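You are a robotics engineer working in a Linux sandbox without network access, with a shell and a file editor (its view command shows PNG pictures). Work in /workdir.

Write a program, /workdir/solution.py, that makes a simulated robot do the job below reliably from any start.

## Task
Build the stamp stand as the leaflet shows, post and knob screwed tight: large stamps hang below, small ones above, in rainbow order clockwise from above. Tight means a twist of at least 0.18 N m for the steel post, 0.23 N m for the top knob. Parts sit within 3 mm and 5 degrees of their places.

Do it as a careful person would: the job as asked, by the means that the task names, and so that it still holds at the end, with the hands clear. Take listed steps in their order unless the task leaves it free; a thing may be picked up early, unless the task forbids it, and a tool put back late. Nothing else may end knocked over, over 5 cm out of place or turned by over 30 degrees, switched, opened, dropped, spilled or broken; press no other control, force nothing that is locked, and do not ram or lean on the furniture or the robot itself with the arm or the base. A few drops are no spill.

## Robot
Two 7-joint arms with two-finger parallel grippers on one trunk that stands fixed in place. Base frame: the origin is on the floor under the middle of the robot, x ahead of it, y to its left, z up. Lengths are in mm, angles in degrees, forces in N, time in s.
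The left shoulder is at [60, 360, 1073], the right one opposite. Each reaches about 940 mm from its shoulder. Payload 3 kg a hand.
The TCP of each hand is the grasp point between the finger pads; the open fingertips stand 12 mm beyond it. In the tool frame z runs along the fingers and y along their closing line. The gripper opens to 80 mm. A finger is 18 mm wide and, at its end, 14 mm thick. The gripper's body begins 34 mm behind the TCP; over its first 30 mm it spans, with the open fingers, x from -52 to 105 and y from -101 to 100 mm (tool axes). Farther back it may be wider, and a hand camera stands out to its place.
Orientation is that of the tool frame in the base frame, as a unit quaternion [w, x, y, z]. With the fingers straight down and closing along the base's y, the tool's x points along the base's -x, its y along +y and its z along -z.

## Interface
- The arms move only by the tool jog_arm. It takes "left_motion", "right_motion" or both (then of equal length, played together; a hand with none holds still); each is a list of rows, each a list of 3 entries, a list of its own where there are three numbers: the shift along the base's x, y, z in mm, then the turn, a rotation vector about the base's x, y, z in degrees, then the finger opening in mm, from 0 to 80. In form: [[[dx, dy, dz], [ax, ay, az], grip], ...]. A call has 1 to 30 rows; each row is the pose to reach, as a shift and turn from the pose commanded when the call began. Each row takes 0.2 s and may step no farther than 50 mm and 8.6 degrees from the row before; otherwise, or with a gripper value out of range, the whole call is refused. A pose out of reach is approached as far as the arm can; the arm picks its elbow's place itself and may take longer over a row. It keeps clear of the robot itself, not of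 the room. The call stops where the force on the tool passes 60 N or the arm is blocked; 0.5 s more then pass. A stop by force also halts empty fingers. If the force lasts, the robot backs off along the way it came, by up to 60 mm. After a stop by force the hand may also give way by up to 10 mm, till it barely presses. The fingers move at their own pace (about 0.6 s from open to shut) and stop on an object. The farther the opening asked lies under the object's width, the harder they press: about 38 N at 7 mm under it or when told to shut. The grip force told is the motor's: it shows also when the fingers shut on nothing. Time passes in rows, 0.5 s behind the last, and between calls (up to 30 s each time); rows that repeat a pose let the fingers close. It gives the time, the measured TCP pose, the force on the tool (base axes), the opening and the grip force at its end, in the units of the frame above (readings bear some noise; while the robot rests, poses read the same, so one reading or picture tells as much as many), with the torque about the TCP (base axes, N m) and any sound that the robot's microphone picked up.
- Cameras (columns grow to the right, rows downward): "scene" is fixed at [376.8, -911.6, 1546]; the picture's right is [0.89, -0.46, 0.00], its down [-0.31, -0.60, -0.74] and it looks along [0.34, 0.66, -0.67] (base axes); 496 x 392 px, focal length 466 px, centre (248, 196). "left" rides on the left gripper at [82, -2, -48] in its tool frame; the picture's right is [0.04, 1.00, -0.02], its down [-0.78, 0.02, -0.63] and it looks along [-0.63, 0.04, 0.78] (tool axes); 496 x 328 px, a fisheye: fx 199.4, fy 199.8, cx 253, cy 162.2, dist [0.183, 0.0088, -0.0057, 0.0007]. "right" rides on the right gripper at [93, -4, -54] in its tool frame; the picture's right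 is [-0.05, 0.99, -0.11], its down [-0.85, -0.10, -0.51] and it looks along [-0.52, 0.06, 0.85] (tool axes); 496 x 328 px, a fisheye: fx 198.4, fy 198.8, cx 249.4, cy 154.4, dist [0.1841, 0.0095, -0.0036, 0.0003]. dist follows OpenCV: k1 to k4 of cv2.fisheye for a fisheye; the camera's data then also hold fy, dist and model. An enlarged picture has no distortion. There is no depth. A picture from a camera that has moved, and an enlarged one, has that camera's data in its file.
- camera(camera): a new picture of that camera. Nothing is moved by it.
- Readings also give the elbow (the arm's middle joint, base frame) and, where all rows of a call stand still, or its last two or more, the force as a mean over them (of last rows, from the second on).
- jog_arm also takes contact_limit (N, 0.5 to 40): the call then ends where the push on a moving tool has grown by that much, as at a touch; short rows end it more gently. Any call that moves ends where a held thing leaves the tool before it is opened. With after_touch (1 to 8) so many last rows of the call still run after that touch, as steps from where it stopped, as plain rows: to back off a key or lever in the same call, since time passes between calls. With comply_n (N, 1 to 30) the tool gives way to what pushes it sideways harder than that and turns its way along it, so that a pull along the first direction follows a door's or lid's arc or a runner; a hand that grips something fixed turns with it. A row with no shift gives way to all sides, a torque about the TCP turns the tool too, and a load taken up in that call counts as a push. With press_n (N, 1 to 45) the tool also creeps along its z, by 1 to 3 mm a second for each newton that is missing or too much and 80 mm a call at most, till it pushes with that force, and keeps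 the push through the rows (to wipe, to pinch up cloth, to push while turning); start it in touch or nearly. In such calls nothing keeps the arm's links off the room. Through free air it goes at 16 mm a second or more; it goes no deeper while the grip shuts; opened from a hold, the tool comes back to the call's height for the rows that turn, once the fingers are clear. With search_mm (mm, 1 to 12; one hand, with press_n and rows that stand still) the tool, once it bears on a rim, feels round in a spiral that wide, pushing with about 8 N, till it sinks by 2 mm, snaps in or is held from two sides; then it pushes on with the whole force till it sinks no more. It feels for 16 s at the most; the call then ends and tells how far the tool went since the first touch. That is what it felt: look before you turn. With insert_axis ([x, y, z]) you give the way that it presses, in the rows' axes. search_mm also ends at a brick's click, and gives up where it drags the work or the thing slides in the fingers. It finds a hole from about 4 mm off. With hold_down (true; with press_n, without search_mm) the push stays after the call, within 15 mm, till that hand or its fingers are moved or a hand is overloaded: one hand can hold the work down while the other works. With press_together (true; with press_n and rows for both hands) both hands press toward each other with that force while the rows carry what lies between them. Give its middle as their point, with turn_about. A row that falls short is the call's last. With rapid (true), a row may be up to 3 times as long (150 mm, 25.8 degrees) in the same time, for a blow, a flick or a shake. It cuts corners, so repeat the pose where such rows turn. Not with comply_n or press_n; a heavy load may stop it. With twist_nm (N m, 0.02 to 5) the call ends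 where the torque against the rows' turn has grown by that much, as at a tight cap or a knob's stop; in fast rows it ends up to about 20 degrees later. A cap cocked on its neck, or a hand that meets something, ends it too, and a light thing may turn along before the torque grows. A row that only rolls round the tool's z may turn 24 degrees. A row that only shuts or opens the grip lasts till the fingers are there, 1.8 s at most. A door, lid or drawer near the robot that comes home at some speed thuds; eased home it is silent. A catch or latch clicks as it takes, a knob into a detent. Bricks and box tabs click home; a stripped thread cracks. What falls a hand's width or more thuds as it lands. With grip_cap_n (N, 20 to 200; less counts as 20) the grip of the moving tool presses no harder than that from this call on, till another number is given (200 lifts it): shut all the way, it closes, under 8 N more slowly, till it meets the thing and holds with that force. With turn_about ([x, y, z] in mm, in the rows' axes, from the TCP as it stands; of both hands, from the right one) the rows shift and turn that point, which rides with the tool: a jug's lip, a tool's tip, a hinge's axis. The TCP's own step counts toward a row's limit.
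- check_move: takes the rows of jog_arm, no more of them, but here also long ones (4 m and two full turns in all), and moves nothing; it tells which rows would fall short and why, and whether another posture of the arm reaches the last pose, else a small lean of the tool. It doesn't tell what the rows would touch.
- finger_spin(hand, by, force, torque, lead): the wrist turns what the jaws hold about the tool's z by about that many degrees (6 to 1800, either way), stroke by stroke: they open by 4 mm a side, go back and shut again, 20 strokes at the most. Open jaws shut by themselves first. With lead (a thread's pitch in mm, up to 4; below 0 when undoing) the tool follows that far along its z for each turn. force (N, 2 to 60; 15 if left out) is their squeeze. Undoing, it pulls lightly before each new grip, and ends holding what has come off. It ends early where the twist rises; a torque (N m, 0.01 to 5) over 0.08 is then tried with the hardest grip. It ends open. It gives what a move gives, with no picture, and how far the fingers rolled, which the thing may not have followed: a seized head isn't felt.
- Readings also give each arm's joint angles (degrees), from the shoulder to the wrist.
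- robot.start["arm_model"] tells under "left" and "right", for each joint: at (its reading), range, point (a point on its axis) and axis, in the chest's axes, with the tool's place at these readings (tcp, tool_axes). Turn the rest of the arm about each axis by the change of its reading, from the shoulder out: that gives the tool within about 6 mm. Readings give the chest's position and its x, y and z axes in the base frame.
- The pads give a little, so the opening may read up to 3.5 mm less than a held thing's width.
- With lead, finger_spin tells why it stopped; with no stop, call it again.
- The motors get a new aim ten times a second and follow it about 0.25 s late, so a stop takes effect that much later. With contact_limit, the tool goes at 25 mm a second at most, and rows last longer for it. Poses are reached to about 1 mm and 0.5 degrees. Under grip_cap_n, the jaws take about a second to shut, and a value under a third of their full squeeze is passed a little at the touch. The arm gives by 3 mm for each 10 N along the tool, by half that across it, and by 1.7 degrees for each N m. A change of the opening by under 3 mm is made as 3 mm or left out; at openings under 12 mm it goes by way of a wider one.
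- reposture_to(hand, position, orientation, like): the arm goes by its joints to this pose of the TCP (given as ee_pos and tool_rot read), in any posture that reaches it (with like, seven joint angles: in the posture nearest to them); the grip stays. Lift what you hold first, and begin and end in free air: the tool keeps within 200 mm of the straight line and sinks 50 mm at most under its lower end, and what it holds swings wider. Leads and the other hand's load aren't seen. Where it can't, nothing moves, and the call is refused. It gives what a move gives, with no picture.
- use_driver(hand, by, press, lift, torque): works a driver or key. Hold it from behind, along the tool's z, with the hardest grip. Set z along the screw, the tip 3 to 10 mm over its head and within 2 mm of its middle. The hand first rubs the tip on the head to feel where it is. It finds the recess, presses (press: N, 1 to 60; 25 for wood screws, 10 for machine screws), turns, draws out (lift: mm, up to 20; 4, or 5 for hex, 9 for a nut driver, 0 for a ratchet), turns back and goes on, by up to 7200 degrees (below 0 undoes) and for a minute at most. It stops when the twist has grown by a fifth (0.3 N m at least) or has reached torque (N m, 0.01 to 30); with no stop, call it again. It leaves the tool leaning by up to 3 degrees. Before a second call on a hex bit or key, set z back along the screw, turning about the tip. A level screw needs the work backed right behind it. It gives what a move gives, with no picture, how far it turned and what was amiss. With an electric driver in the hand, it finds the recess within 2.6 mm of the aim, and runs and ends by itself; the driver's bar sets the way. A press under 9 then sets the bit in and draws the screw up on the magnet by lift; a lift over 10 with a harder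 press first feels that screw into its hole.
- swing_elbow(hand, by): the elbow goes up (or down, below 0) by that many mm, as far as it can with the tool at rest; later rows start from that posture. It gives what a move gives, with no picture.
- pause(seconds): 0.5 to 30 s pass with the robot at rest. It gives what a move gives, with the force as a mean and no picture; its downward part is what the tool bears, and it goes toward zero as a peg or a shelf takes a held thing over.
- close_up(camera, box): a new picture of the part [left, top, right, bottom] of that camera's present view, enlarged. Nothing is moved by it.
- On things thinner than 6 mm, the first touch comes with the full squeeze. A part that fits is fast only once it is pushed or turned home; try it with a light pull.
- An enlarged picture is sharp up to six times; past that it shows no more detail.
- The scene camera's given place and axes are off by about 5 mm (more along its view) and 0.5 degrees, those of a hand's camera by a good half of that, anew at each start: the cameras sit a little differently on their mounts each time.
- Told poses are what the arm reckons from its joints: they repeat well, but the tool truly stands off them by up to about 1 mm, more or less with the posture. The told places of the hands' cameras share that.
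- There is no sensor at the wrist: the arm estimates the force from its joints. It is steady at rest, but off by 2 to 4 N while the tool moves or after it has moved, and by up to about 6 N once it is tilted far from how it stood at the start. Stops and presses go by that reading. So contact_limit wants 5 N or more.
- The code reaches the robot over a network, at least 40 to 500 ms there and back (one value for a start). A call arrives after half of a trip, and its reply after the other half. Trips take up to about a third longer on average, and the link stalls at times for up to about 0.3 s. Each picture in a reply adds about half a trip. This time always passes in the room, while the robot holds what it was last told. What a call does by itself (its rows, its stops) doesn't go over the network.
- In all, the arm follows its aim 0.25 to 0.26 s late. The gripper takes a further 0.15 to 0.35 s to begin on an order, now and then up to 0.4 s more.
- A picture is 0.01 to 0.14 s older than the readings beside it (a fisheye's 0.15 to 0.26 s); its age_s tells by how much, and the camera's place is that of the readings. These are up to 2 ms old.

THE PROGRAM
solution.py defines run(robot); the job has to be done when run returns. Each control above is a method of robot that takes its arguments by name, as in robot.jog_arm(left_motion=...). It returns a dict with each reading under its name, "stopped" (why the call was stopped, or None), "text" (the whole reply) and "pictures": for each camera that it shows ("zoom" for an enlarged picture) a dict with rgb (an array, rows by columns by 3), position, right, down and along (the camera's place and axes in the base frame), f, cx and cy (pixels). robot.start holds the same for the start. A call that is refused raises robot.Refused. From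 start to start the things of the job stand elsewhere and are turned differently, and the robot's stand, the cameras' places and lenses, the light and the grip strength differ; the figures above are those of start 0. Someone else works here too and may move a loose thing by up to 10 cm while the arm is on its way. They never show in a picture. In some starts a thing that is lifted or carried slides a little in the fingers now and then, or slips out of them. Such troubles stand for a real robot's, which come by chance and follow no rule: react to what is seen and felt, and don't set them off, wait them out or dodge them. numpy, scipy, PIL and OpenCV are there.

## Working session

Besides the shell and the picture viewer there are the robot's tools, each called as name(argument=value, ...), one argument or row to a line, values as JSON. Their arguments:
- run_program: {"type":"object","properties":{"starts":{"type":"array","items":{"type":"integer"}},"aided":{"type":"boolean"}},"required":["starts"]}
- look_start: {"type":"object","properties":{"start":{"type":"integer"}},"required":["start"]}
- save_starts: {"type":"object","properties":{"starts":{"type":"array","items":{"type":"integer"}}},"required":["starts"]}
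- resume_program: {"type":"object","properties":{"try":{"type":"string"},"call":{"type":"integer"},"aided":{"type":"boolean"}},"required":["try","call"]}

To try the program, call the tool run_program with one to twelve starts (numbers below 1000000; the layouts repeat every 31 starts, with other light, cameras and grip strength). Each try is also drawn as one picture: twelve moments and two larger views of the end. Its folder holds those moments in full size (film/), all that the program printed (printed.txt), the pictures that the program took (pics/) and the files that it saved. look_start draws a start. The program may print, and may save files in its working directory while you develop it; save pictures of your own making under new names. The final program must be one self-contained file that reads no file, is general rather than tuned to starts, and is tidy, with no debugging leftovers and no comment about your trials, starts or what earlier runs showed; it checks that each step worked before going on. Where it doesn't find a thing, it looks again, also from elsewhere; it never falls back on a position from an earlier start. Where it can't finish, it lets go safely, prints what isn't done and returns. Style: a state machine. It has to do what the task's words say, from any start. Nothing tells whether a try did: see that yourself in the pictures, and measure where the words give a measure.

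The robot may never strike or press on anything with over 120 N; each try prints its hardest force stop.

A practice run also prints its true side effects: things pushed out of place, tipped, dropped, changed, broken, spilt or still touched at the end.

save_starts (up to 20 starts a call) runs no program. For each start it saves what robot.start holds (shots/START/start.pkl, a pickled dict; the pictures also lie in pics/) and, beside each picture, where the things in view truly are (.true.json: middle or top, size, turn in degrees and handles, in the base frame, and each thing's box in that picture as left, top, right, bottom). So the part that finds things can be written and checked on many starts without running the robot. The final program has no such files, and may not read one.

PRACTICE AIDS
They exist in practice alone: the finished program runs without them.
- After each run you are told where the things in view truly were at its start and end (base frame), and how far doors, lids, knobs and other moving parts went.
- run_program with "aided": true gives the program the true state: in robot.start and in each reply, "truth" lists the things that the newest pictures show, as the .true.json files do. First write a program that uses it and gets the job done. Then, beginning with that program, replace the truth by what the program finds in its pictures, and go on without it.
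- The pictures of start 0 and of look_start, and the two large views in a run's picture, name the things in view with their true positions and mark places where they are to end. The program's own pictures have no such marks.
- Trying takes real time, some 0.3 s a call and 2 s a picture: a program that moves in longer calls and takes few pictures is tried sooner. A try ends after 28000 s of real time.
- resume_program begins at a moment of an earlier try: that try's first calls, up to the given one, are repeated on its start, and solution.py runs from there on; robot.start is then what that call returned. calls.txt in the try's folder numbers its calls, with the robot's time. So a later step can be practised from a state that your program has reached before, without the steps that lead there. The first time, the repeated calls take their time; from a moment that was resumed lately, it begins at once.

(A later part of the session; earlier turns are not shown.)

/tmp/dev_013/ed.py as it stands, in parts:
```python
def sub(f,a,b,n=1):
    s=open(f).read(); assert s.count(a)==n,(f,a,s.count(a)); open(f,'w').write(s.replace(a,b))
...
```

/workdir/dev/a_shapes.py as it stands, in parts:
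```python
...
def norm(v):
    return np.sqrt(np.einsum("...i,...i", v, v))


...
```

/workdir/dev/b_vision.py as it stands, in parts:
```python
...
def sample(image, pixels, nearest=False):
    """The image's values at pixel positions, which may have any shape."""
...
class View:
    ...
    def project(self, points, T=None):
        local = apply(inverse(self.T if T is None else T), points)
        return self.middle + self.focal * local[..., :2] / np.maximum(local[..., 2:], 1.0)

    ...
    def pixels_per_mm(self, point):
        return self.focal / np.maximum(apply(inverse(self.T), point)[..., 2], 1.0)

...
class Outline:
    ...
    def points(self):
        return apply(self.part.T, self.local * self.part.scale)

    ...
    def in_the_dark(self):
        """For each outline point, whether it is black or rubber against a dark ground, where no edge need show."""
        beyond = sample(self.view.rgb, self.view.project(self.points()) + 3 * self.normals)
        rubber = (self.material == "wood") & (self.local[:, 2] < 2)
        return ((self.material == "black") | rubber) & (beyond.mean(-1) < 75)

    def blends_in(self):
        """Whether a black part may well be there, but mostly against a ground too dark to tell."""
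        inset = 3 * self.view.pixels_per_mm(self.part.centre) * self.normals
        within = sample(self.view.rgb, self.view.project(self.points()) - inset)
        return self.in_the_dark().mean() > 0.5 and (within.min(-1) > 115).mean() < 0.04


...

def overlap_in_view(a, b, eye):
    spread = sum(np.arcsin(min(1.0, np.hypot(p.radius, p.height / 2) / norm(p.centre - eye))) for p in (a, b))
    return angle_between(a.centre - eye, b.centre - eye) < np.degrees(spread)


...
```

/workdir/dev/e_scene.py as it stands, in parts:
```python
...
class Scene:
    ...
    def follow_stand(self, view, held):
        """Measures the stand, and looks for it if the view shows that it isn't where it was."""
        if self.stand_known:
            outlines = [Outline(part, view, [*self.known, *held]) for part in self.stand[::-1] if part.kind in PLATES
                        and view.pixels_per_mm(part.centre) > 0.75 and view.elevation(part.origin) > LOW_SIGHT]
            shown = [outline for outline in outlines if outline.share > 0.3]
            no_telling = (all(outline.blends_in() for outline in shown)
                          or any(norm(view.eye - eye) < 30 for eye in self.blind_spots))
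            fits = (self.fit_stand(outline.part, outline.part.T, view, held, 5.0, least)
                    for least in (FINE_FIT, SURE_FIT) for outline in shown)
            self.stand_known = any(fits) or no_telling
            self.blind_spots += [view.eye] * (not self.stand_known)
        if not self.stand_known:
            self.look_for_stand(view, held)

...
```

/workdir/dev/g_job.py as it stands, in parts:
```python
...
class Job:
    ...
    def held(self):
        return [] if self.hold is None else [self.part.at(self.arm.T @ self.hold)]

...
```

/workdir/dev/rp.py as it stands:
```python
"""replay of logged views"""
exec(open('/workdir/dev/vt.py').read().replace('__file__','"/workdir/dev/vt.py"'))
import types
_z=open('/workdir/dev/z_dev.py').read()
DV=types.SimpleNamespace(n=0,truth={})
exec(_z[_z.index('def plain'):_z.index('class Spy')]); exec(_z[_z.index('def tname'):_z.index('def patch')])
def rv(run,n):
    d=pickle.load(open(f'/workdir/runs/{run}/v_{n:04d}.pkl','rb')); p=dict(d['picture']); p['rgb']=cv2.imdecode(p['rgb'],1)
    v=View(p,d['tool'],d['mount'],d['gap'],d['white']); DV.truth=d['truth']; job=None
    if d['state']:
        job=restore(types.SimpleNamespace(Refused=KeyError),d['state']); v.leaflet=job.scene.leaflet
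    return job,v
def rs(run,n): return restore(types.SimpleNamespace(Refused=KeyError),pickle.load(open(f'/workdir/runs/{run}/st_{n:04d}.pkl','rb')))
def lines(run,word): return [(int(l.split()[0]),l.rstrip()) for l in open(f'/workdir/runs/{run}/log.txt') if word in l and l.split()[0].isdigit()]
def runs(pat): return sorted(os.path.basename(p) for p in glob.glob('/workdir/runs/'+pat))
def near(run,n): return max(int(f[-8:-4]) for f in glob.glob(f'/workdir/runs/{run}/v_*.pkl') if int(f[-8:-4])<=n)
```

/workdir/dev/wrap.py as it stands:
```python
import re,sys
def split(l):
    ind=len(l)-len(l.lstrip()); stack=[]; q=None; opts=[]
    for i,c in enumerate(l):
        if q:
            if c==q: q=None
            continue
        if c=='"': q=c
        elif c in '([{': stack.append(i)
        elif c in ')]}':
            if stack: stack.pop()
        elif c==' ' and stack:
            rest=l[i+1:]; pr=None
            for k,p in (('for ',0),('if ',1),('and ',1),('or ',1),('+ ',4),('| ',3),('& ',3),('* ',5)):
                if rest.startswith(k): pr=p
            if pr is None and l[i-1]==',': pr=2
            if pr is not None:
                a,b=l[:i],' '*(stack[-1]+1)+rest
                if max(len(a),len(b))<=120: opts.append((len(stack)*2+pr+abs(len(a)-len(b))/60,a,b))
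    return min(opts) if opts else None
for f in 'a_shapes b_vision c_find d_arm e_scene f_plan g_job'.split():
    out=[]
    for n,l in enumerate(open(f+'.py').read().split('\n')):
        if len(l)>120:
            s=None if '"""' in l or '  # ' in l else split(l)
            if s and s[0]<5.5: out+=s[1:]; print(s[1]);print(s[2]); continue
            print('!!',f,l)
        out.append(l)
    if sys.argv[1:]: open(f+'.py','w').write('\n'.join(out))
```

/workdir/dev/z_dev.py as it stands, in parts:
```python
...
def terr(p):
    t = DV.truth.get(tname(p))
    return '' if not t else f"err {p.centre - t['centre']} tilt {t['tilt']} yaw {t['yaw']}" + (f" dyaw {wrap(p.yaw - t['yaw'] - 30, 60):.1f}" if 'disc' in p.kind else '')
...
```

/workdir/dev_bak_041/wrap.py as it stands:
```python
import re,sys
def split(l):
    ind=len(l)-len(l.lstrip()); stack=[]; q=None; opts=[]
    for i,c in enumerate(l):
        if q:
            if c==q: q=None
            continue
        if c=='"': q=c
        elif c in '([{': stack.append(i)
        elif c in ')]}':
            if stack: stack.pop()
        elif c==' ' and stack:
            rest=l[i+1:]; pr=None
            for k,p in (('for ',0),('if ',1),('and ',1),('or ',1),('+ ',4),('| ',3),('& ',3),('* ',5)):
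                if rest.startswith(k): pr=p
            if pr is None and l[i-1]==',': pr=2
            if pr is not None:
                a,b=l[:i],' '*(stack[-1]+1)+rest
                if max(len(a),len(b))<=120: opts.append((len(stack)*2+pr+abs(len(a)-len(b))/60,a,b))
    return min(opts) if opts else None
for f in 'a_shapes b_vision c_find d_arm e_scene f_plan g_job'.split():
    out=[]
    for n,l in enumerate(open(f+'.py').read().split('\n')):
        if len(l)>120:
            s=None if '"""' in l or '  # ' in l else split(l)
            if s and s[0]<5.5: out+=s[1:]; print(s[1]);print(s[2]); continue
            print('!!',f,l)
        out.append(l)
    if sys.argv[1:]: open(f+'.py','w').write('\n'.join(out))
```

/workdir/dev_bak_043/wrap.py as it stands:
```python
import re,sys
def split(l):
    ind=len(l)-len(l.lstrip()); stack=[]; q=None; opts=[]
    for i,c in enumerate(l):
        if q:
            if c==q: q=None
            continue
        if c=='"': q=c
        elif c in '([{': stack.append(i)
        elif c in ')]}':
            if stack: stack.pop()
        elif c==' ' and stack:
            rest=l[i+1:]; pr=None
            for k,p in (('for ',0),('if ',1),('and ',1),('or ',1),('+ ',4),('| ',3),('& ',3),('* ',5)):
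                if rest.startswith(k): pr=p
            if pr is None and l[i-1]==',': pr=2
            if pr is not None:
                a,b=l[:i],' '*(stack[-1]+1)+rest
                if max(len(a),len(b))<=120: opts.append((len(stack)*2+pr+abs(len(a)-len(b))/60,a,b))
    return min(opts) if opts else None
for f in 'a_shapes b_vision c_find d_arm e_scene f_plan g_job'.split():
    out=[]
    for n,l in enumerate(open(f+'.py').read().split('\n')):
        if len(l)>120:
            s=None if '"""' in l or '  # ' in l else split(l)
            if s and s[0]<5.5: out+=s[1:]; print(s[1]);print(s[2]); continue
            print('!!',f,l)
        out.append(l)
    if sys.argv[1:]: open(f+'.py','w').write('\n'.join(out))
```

```bash
cd /workdir/dev && cat > /tmp/e.py <<'E'
from ed import sub
sub('b_vision.py','''    def blends_in(self):
        """Whether a black part may well be there, but mostly against a ground too dark to tell."""
        inset = 3 * self.view.pixels_per_mm(self.part.centre) * self.normals
        within = sample(self.view.rgb, self.view.project(self.points()) - inset)
        return self.in_the_dark().mean() > 0.5 and (within.min(-1) > 115).mean() < 0.04
''','''    def belied(self):
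        """For each outline point, whether the picture is light just inside of it where the part is black."""
        inset = 3 * self.view.pixels_per_mm(self.part.centre) * self.normals
        within = sample(self.view.rgb, self.view.project(self.points()) - inset)
        return (self.material == "black") & (within.min(-1) > 115)
''')
sub('b_vision.py','''def overlap_in_view(a, b, eye):''','''def plausible(outlines):
    """Whether nothing speaks against the outlines where the ground is light enough to tell."""
    return sum(o.belied().sum() - 0.05 * (~o.in_the_dark()).sum() for o in outlines if o.share) < 0


def overlap_in_view(a, b, eye):''')
sub('e_scene.py','''            no_telling = (all(outline.blends_in() for outline in shown)
                          or any(norm(view.eye - eye) < 30 for eye in self.blind_spots))
''','''            too_dark = all(outline.in_the_dark().mean() > 0.6 for outline in shown) and plausible(outlines)
            no_telling = not shown or too_dark or any(norm(view.eye - eye) < 30 for eye in self.blind_spots)
''')
E
PYTHONPATH=. python3 /tmp/e.py; cat > /tmp/a.py <<'E'
exec(open('/workdir/dev/rp.py').read())
for run,n in (('043_start51',386),('043_start51',398),('043_start20',395),('043_start53',704),('043_start20',100),('043_start55',117)):
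    n=near(run,n); job,v=rv(run,n); sc=job.scene; k=sc.stand_known; sc.follow_stand(v,job.held()); print(run,n,k,sc.stand_known,terr(sc.lead))
E
python3 /tmp/a.py; cat f_plan.py
```

```text
043_start51 386 True True err [0.81 0.08 0.45] tilt 0 yaw 7.0 dyaw 0.7
043_start51 398 True True err [ 0.82 -0.25  0.36] tilt 0 yaw 7.0 dyaw 0.6
043_start20 395 True True err [-0.06 -0.97  0.04] tilt 0 yaw -3.0 dyaw -0.1
043_start53 704 True True err [ 0.18  1.01 -0.12] tilt 0 yaw 84.0 dyaw -0.4
043_start20 100 True True err [ 0.07 -0.25  0.97] tilt 0 yaw 95.0
043_start55 117 True True err [ 0.67 -0.5  -0.01] tilt 0 yaw -81.0


# ---------------------------------------------------------------- planning

HAND_BOXES = (
    ((-22, -103, -60), (22, 103, -33)),
    ((-33, -103, -106), (33, 103, -55)),
    ((-54, -19, -84), (-28, 19, -43)),
    ((25, -20, -104), (80, 20, -66)),
    ((-50, -92, -160), (50, 92, -104)),
    ((-62, -62, -270), (62, 62, -160)),
)
GRASP_TILTS = {"stamp": (0, 8, 15, 22, 30, 38, 45, -15, -25, -35, -45, -55), "disc": (0, 10, 20, -12, -22, -32, -42),
               "other": (0, 12, 24, 38, 46, 54, -15, -30, -42, -52)}
LYING_TILTS, MAKESHIFT_TILTS, MAKESHIFT_SKEWS = (-48, -43), (-58, -48, -35, -20, 0, 15), (0, 14, -14, 28, -28)
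HOVER, LIFT, SLOT_LIFT, LINE_UP_LIFT, STUD_GAP, SPARE_OPENING = 60.0, 40.0, 12.0, 55.0, 18.0, 13.0
ELBOW_SWIVELS = (0, -65, 65)  # the arm picks its elbow's place; the first one must be clear, the others had better be
EASY_COST = 16.0
LEAST_ROOM, SURE_ROOM, AMPLE_ROOM, TRAVEL_ROOM = 2.5, 6.0, 12.0, 16.0

Grasp = collections.namedtuple("Grasp", "cost part arm tilt T width")


def fingertip_depth(tilt):
    return 12 * np.cos(np.radians(tilt)) + 9 * abs(np.sin(np.radians(tilt)))


def grasp_height(part, tilt):
    """How far above its lower end an upright part is gripped."""
    if part.colour:
        return HEAD_UNDER * part.scale + 2.5 + fingertip_depth(tilt)
    if "disc" in part.kind:
        return PLATE * part.scale + 1.8 + fingertip_depth(tilt)
    return KNOB_UNDER * part.scale + 8 if part.kind == "knob" else STUD_TOP * part.scale - 30


def hover_over(T):
    return shifted(T, -HOVER * T[:3, 2])


def lift_of(part, T):
    """The shift that lifts a part which is gripped with the tool at T."""
    return LIFT * Z if part.upright else -HOVER * T[:3, 2]


def way_to_grip(part, T):
    return [hover_over(T), shifted(T, -T[:3, 2] * HOVER / 3), shifted(T, lift_of(part, T) * 0.8), T]


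def slides_freely(part, shift, points):
    """Whether the part can be shifted past the points. Those that it already touches don't count."""
    points = points[(part.distance(points) > 3) & (norm(points - part.centre) < 250)]
    return not any((part.distance(points - share * shift) < 1).any() for share in (0.25, 0.5, 0.75, 1.0))


def cheapest(grasps):
    return sorted((grasp for grasp in grasps if np.isfinite(grasp.cost)), key=lambda grasp: grasp.cost)


class Planner:
    """Chooses grasps and ways that the arms can reach and that keep them clear of everything."""

    def __init__(self, scene, arms, least_room=LEAST_ROOM):
        self.scene, self.arms, self.least_room = scene, arms, least_room
        self.banned, self.blocked = [], None

    def room(self, arm, T, points, opening, held=None):
        """The least distance from the arm, and from what it holds (in the tool frame), to the points."""
        camera = arm.mount[:3, 3] - 11 * arm.mount[:3, 2]
        boxes = np.array([*HAND_BOXES, (camera - 19, camera + 19), *finger_boxes(min(opening, FULL_OPENING))], float)
        middles, halves = boxes.mean(1), (boxes[:, 1] - boxes[:, 0]) / 2
        lowest = T[2, 3] + middles @ T[2, :3] - halves @ abs(T[2, :3])
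        room = min(30.0, lowest[:len(HAND_BOXES) + 1].min() - self.scene.desk)
        local = (points - T[:3, 3]) @ T[:3, :3]
        local = local[(abs(local[:, 0]) < 150) & (abs(local[:, 1]) < 130)]
        near = np.asfortranarray(local[local[:, 2] < 40])
        if len(near):
            outside = np.maximum(abs(near.T - middles[..., None]) - halves[..., None], 0)
            room = min(room, np.sqrt((outside ** 2).sum(1).min()))
        if held is not None and len(local):
            room = min(room, held.distance(local).min())
        wrist_height = T[2, 3] - WRIST_BACK * T[2, 2] - 1.3 * WRIST_ASIDE * norm(T[:2, 2])
        tall = points[points[:, 2] > wrist_height - LIMB_RADIUS - 40]
        tall = tall[norm(tall - arm.shoulder) < arm.stretch(T) + 2 * LIMB_RADIUS]
        if len(tall):
            usual, *swung = (cdist(balls, tall).min() - LIMB_RADIUS for balls in arm.forearm(T, ELBOW_SWIVELS))
            room = min(room, usual, max(min(swung), self.least_room + 0.5))
        return room

    def cost(self, arm, poses, points, opening, held=None):
        """How awkward a run through the poses is; infinite if it can't be done."""
        last = poses[-1]
        if (not all(arm.reaches(T) for T in poses)
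                or any(arm is other and are_close(T, last, 15, 16) for other, T in self.banned)):
            return np.inf
        room = np.inf
        for T in poses[::-1]:
            room = min(room, self.room(arm, T, points, opening, held))
            if room < self.least_room:
                return np.inf
        from_other_arm = min(norm((last[:3, 3] - other.shoulder)[:2]) for other in self.arms if other is not arm)
        return (max(0.0, AMPLE_ROOM - room) + arm.strain(last) + np.interp(from_other_arm, (285, 335), (14, 0))
                + 0.05 * angle_between(last[:3, 2], -Z) + 0.02 * abs(arm.roll(last)))

    def grasp(self, part, arm, tilt, T, width, points, extra=0.0):
        cost = self.cost(arm, way_to_grip(part, T), points, width + SPARE_OPENING)
        return Grasp(cost + extra, part, arm, tilt, T, width)

    def grasps(self, part):
        """The grasps with which the part can be stood upright: the best for each arm and each tilt of the tool."""
        points = self.scene.obstacles_near(part, part.origin, part in self.scene.stand[1:])
        if not part.upright:
            slant = 90 - angle_between(part.axis, Z)
            tilts = [*LYING_TILTS, *np.arange(LYING_TILTS[-1] + 7, LYING_TILTS[-1] + slant + 1, 7)]
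            return [] if part.upside_down else self.lying_grasps(part, points, GRIP_PIECE[part.kind], tilts, (0,))
        return cheapest(self.upright_grasps(part, points, 0.0))

    def upright_grasps(self, part, points, short):
        """Grasps of a standing part, with the fingers stopping `short` of its axis."""
        if not slides_freely(part, LIFT * Z, points):
            return
        tilts = GRASP_TILTS.get(part.kind.split()[-1], GRASP_TILTS["other"])
        lean = turn(swing(Z, part.axis))
        for tilt, arm in itertools.product(tilts, self.arms):
            point = part.origin + part.axis * grasp_height(part, tilt)
            if arm.stretch(pose(point, tool_axes(arm.azimuth(point), abs(tilt)))) < MOST_STRETCH + short:
                poses = (pose(point - np.copysign(short, tilt) * heading(yaw), lean @ tool_axes(yaw, tilt))
                         for yaw in arm.azimuth(point) + np.arange(0, 360, 12))
                yield from cheapest(self.grasp(part, arm, tilt, T, part.grip_width, points, short) for T in poses)[:1]

    def lying_grasps(self, part, points, piece, tilts, skews):
        """Grasps of one piece of a fallen part, or of its two ends, with the tool's yaw off its axis by the skews."""
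        _, radius, low, high = (None, part.height / 2, 0.0, part.height) if piece is None else part.cylinders()[piece]
        own = surface_points(part.kind) * part.scale
        around = np.concatenate([points, apply(part.T, own[(own[:, 2] < low - 1) | (own[:, 2] > high + 1)])])
        found = []
        for arm, tilt, skew, gap in itertools.product(self.arms, tilts, skews, (2.0, 7.5)):
            point = part.origin + part.axis * (low + high) / 2
            point[2] = max(point[2], self.scene.desk + gap + fingertip_depth(tilt))
            T = pose(point, tool_axes(bearing(part.axis) + skew, tilt))
            extra = gap + 0.25 * abs(wrap(skew, 180)) * norm(part.axis[:2])
            found.append(self.grasp(part, arm, tilt, T, 2 * radius, around, extra))
        return [grasp for grasp in cheapest(found) if slides_freely(part, lift_of(part, grasp.T), points)]

    def any_grasps(self, part):
        """The grasps of the part, or else those with which it can at least be laid somewhere else."""
        grasps, points = self.grasps(part), self.scene.obstacles_near(part, part.origin, False)
        if part.upright:
            return grasps or cheapest(grasp for short in (4.0, 7.5)
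                                      for grasp in self.upright_grasps(part, points, short))
        if part.upside_down:
            steepest_first = (self.lying_grasps(part, points, GRIP_PIECE[part.kind], [tilt], range(0, 360, 15))
                              for tilt in MAKESHIFT_TILTS)
            return next(filter(None, steepest_first), [])
        skews = [end + skew for end in (0, 180) for skew in MAKESHIFT_SKEWS]
        ways = [(piece, skews) for piece, (material, radius, _, _) in enumerate(part.cylinders())
                if material != "light" and radius < 25]
        if part.height < FULL_OPENING - 2:
            ways.append((None, (90, -90)))
        return grasps or cheapest(grasp for piece, skews in ways
                                  for grasp in self.lying_grasps(part, points, piece, MAKESHIFT_TILTS, skews))

    def is_handy(self, part):
        """Whether the part can be gripped as it lies, or where it stands when its turn has come."""
        if part.kind == "foot" or not part.upright:
            return part.upright or bool(self.grasps(part))
        later = Planner(self.scene.cleared(part), self.arms, SURE_ROOM)
        return any(later.upright_grasps(part, later.scene.obstacles_near(part, part.origin, False), 0.0))

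    def way_in(self, part, place, hold, spin, on_desk=False):
        """The tool's poses that bring a held part to a place, turned by `spin` about the upright."""
        if on_desk:
            offsets = [LIFT * Z, 0 * Z]
        elif part.colour:
            out = place[:3, 0] * (SEAT_DEPTH * part.scale + part.radius + 11)
            offsets = [out + LINE_UP_LIFT * Z, out + SLOT_LIFT * Z, SLOT_LIFT * Z, 0 * Z]
        else:
            offsets = [(self.scene.mounted(STUD_OF[part.kind]).point(STUD_TOP)[2] + STUD_GAP - place[2, 3]) * Z, 0 * Z]
        return [shifted(turned(place, Z * spin, part.at(place).centre), offset) @ inverse(hold) for offset in offsets]

    def placings(self, arm, part, hold, place, on_desk=False):
        """The cost and the spin of each way to bring a held part to a place and draw back, the best first."""
        points, options = self.scene.obstacles_near(part, place[:3, 3], not on_desk), []
        opening = (arm.gap if on_desk else part.grip_width) + SPARE_OPENING
        for spin in range(0, 360, 60 if part.kind == "small disc" and not on_desk else 12):
            way = self.way_in(part, place, hold, spin, on_desk)
            cost = self.cost(arm, way, points, opening, part.at(hold))
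            if np.isfinite(cost) and np.isinf(self.cost(arm, [hover_over(way[-1])], points, opening)):
                cost = np.inf
            if part.colour and not on_desk:
                cost += 0.02 * abs(wrap(bearing(way[-1][:3, 0]) - bearing(place[:3, 0])))
            options.append((cost, spin))
        return sorted(options)

    def best_direct(self, grasps, place):
        """The grasp with which one hand best takes a part all the way to a place, and what that costs
        on top of the part's easiest grasp."""
        best = np.inf, None
        for grasp in grasps:
            cost = grasp.cost - grasps[0].cost + 10 * (grasp.tilt != 0 and grasp.part.kind in SCREWED)
            if cost < best[0] - 2:
                cost += self.placings(grasp.arm, grasp.part, inverse(grasp.T) @ grasp.part.T, place)[0][0]
                if cost < best[0]:
                    best = cost, grasp
        return best

    def next_move(self, grasps):
        """How far to turn the stand first, if at all, and the grasp to go on with; None if there is none."""
        def options(angle):
            motion = turned(pose(), -angle * Z, self.scene.foot.origin)
            found = [self.best_direct(choice, motion @ self.scene.place_of(part)) for part, choice in grasps.items()]
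            return sorted(found, key=lambda option: option[0])

        now = options(0)
        if now[0][0] < EASY_COST or not next(iter(grasps)).colour:
            return 0, now[0][1]
        turns = {angle: options(angle) for angle in range(30, 271, 30)}
        angle = min(turns, key=lambda angle: sum(min(cost, 2.5 * EASY_COST) for cost, _ in turns[angle]))
        return (angle, turns[angle][0][1]) if turns[angle][0][0] < now[0][0] - 4 else (0, now[0][1])

    def clearing_move(self, due):
        """A grasp for moving a part to a handier place: one that is due, or else one that is in the way of those."""
        self.blocked = None
        for grasp in cheapest(grasp for part in due for grasp in self.any_grasps(part)):
            return grasp
        options, unhindered = [], Planner(self.scene.cleared(), self.arms)
        for wanted in (grasp for part in due for grasp in unhindered.any_grasps(part)[:12]):
            others = [other for other in self.scene.loose if other is not wanted.part and self.hinders(other, wanted)]
            options.append((others, wanted))
        for others, wanted in sorted(options, key=lambda option: len(option[0])):
            for grasp in cheapest(grasp for other in others for grasp in self.any_grasps(other)):
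                self.blocked = wanted
                return grasp
        return None

    def stand_shift(self, due):
        """A shift of the stand over free desk, after which one of the parts can be got at; None if there is none."""
        scene = self.scene
        points, later = scene.obstacles(scene.stand), Planner(copy.copy(scene), self.arms, SURE_ROOM)
        for length, angle in itertools.product((50, 90, 130), range(0, 360, 20)):
            shift = length * heading(angle)
            later.scene.stand = [part.at(shifted(part.T, shift)) for part in scene.stand]
            if (scene.is_desk(scene.foot.origin + shift, scene.foot.radius) and self.reaches_stand(shift)
                    and all(slides_freely(part, shift * 1.1, points) for part in scene.stand)
                    and later.clearing_move(due)):
                return shift
        return None

    def reaches_stand(self, shift=0 * Z):
        """Whether a hand can work from straight above at both of the stand's studs, before and after a shift."""
        tops = [pose(self.scene.foot.point(n * STUD_TOP) + k * shift, DOWN) for n in (1, 2) for k in (0, 1)]
        return any(arm.strain(*tops) < 6.6 for arm in self.arms)

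    def hinders(self, part, grasp):
        points = apply(part.T, surface_points(part.kind) * part.scale)
        return any(self.room(grasp.arm, T, points, grasp.width + SPARE_OPENING) < SURE_ROOM
                   for T in way_to_grip(grasp.part, grasp.T))

    def resting_places(self, arm, part, hold):
        """Free places and spins to set a held part down at, the handiest first and upright if it can be."""
        foot = self.scene.foot
        builder = min(self.arms, key=lambda other: norm(foot.origin - other.shoulder))
        for lean in (lean for lean in (0, 12, 20, 90, 97, 108, 180) if angle_between(hold[:3, 2], -Z) < lean + 65):
            spots, gaps = self.scene.free_spots(part, part.height / 2 + 22 if lean > 45 else part.radius + 12)
            out = norm((spots - builder.shoulder)[:, :2])
            unhandy = abs(out - np.clip(out, 370, 740 if part is foot else 690))
            way = norm((spots - part.centre)[:, :2])
            crowded = part.radius + 55 + lean / 2 - gaps
            near_edge = np.array([70 - self.scene.inset(spot) for spot in spots])
            rating = way + 300 * (way < 35) + [6, 4, 3] @ np.maximum([unhandy, crowded, near_edge], 0)
            resting = part.at(pose(rotation=turn(unit(swing(hold[:3, 2], -Z)) @ hold[:3, :3] * -lean)))
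            tried = []
            for spot in spots[np.argsort(rating)]:
                if len(tried) < 60 and norm(spot - arm.shoulder) < 950 and all(norm(spot - old) > 30 for old in tried):
                    tried.append(spot)
                    place = shifted(resting.T, spot - [*resting.centre[:2], resting.lowest])
                    options = self.placings(arm, part, hold, place, on_desk=True)[:None if lean > 45 else 1]
                    yield from ((place, spin) for cost, spin in options if cost < EASY_COST + 4)

    def resting_place(self, arm, part, hold):
        """The first resting place where the part will be handy and in nobody's way, or else the first of all."""
        first = None
        for place, spin in self.resting_places(arm, part, hold):
            there = part.at(self.way_in(part, place, hold, spin, on_desk=True)[-1] @ hold)
            if not (self.blocked and self.hinders(there, self.blocked)) and self.is_handy(there):
                return place, spin
            first = first or (place, spin)
        if first is None:
            raise Trouble(f"there is no place to set the {part} down")
        return first

    def route(self, arm, goal, held=None):
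        """The stations of a clear way to the goal, as low over the desk as there is one; None if there is none.

        No corner is cut while the stand's place is in doubt.
        """
        points, start = self.scene.obstacles(), arm.T

        def room_at(T):
            over_desk = np.inf if held is None else held.at(T @ held.T).lowest - self.scene.desk
            return min(over_desk, self.room(arm, T, points, max(arm.gap, arm.opening), held))

        ends = [(T, room_at(T) - 1) for T in (start, goal)]

        def lack(*stations):
            """The share of the wanted room that is missing on the way. Less is wanted near a cramped end."""
            worst = 0.0
            for T in (T for a, b in zip(stations, stations[1:]) for T in arm.way(a, b, step=15.0, ramp=1)):
                wanted = min(TRAVEL_ROOM, *(room + 0.15 * max(0.0, norm(T[:3, 3] - end[:3, 3]) - 40
                                            + 2 * norm(turn_vector(T[:3, :3].T @ end[:3, :3]))) for end, room in ends))
                worst = max(worst, (wanted - room_at(T)) / max(wanted, 1.0))
                if worst > 0.6 or not arm.reaches(T, 8.0):
                    return np.inf
            return worst

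        def raised(T, height, back=0.0):
            T = shifted(T, Z * (height - T[2, 3]))
            inward = -heading(arm.azimuth(T[:3, 3]))
            return arm.uncramped(shifted(T, inward * max(back, 1.1 * (arm.stretch(T) - EASY_STRETCH))))

        def step_aside(T):
            steps = [T, hover_over(T)] + [shifted(T, 30 * heading(a) + 20 * Z) for a in range(0, 360, 45)]
            best = min(steps, key=lambda step: lack(*arm.with_detours(T, step, raised(step, step[2, 3] + 120))))
            return [] if best is T else [best]

        best = lack(start, goal) + 0.1 * (not self.scene.stand_known), [goal]
        if best[0] == 0:
            return [goal]
        leaving, coming = [start, *step_aside(start)], [*step_aside(goal), goal]
        for rise, back in itertools.product(range(0, 330, 30), (0.0, 70.0)):
            height = max(leaving[-1][2, 3], coming[0][2, 3]) + rise
            up, over = raised(leaving[-1], height, back), raised(coming[0], height, back)
            stations = arm.with_detours(*leaving, up, over, *coming)
            best = min(best, (lack(*stations), stations[1:]), key=lambda option: round(option[0], 1))
            if best[0] < 0.05:
                break
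        return best[1] if np.isfinite(best[0]) else None
```

```bash
cd /workdir/dev && ./mk STOP_TIME=2600 && python3 lint.py; python3 wrap.py; cat fks; nproc; (./fks 0 16 0.05 > /tmp/fks.out 2>&1 &)
```

```text
unused import io
unused def __str__
unused def __getattr__
undefined set()
2672 lines; [(100, 270), (120, 23), (130, 20), (140, 15)]
STRAIN = {0.0: 40, LEAST_STRETCH: 9, CRAMPED_STRETCH: 3, 330.0: 0,
          630.0: 0, EASY_STRETCH: 4, MOST_STRETCH: 9, 1400.0: 190}
#!/bin/bash
# fks first count pdrop
export OMP_NUM_THREADS=1 OPENBLAS_NUM_THREADS=1; cd /workdir/dev; m=$(($1+$2/2))
python3 fk.py $1 $m $3 > /tmp/a.txt 2>&1 & python3 fk.py $m $(($1+$2)) $3 > /tmp/b.txt 2>&1; wait
cat /tmp/a.txt /tmp/b.txt | sed -E "s/, ![a-z]* arm didn't arrive \(held thing left tool\)( x[0-9]*)?//g" | grep -E 'FAIL|!|repost x|[^n] x[3-9]|x[0-9][0-9]|Error|File' | cut -c1-230; echo "ok: $(cat /tmp/a.txt /tmp/b.txt | grep -c ' ok ') of $2"
2
```

run_program(
  starts=[20,51,53,26,84,89,86,78,81,34,38,44],
  aided=true,
)

```text
start 20: the simulator could not run this start; take another

start 51: the simulator could not run this start; take another

start 53: the simulator could not run this start; take another

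start 26: the simulator could not run this start; take another

start 84: the simulator could not run this start; take another

start 89: the simulator could not run this start; take another

start 86: the simulator could not run this start; take another

start 78: the simulator could not run this start; take another

start 81: the simulator could not run this start; take another

start 34: the simulator could not run this start; take another

start 38: the simulator could not run this start; take another

start 44: the simulator could not run this start; take another
```

```bash
cd /workdir; ls runs | tail -15; cat /tmp/fks.out; pgrep -af fk.py; python3 -c "import ast;ast.parse(open('solution.py').read());print('ok')"; df -h /workdir /tmp | cat; du -sh runs; free -m
```

```text
043_start54
043_start55
043_start58
044_start20
044_start26
044_start34
044_start38
044_start44
044_start51
044_start53
044_start78
044_start81
044_start84
044_start86
044_start89
0 12 ok 29s DROP Lpurple, !right hand lost its hold, turn, SHIFT, relay Sred, relay Lpurple
2 0 ok 90s DROP post x3, !left hand lost its hold, relay post x3, !right hand lost its hold x3, turn, DROP Sorange, relay Sorange, !small green stamp can't be gripped x5, relay Sgreen
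5 4 ok 26s DROP Lred, !right hand lost its hold x2, SHIFT, relay Sorange, relay Sgreen, relay Lred, turn, DROP Sgreen
6 5 ok 22s relay Sorange x2, repost, relay knob, turn, DROP Lyellow, !right hand lost its hold x2, relay Spurple, relay Lyellow, DROP Sorange
7 7 ok 21s relay knob, DROP Lgreen, !right hand lost its hold, turn, relay Lgreen
10 2 ok 36s turn x2, DROP Sblue, !right hand lost its hold
12 3 ok 29s turn, DROP Syellow, !right hand lost its hold
14 1 ok 24s DROP Lpurple, !right hand lost its hold x2, DROP Lgreen, relay Lgreen, turn x2, relay Lpurple, relay Syellow
ok: 16 of 16
ok
Filesystem      Size  Used Avail Use% Mounted on
/dev/vda        252G   23G   59G  29% /
/dev/vda        252G   23G   59G  29% /
22G	runs
               total        used        free      shared  buff/cache   available
Mem:            3984         405        3541          13         273        3578
Swap:              0           0           0
```

```bash
cd /workdir/dev && ./mk final && python3 lint.py; python3 wrap.py; cd ..; wc -l solution.py; awk 'length>120' solution.py | wc -l; grep -n -i -E "truth|pickle|open\(|DV\." solution.py | head; python3 -c "import solution; print('imports')"; ls runs/044_start20
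```

```text
unused def __str__
undefined set()
2564 lines; [(100, 240), (120, 1), (130, 0), (140, 0)]
STRAIN = {0.0: 40, LEAST_STRETCH: 9, CRAMPED_STRETCH: 3, 330.0: 0,
          630.0: 0, EASY_STRETCH: 4, MOST_STRETCH: 9, 1400.0: 190}
2563 solution.py
1
imports
log.txt
pics
printed.txt
solution.py
st_0087.pkl
st_0105.pkl
st_0116.pkl
st_0126.pkl
st_0132.pkl
st_0185.pkl
st_0195.pkl
st_0206.pkl
st_0216.pkl
st_0227.pkl
st_0237.pkl
v_0003.pkl
v_0006.pkl
v_0009.pkl
v_0012.pkl
v_0018.pkl
v_0022.pkl
v_0026.pkl
v_0030.pkl
v_0034.pkl
v_0038.pkl
v_0042.pkl
v_0049.pkl
v_0053.pkl
v_0057.pkl
v_0061.pkl
v_0065.pkl
v_0069.pkl
v_0073.pkl
v_0078.pkl
v_0081.pkl
v_0084.pkl
v_0087.pkl
v_0093.pkl
v_0097.pkl
v_0100.pkl
v_0105.pkl
v_0109.pkl
v_0116.pkl
v_0120.pkl
v_0123.pkl
v_0130.pkl
v_0185.pkl
v_0189.pkl
v_0192.pkl
v_0199.pkl
v_0206.pkl
v_0210.pkl
v_0213.pkl
v_0220.pkl
v_0227.pkl
v_0231.pkl
v_0234.pkl
v_0241.pkl
```

```bash
cd /workdir/dev && ./mk final; awk 'length>120' ../solution.py; grep -n -A2 "^STRAIN" d_arm.py; tail -2 ../runs/044_start20/log.txt | cut -c1-200; cat ../runs/044_start20/printed.txt
```

```text
STRAIN = {0.0: 40, LEAST_STRETCH: 9, CRAMPED_STRETCH: 3, 330.0: 0, 630.0: 0, EASY_STRETCH: 4, MOST_STRETCH: 9, 1400.0: 190}
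10:STRAIN = {0.0: 40, LEAST_STRETCH: 9, CRAMPED_STRETCH: 3, 330.0: 0, 630.0: 0, EASY_STRETCH: 4, MOST_STRETCH: 9, 1400.0: 190}
11-ROLL_RANGE = {"left": (-185.0, 95.0), "right": (-95.0, 185.0)}
12-USUAL_POSTURE = (-38.0, 0.0, 145.0, 0.0, 72.0)
 241   420   hold large red stamp 0.95 tcp shift [ 0.1 -0.1  0.5] rot [-0.   0.4 -0. ] err [-0.   0.1 -0.6] tilt 0 yaw -37.0
 241   420   way [array([ 605.9, -386.5,  907.2]), array([ 605.9, -386.5,  864.2]), array([ 562.8, -355.2,  864.2]), array([ 562.8, -355.2,  852.2])]
```

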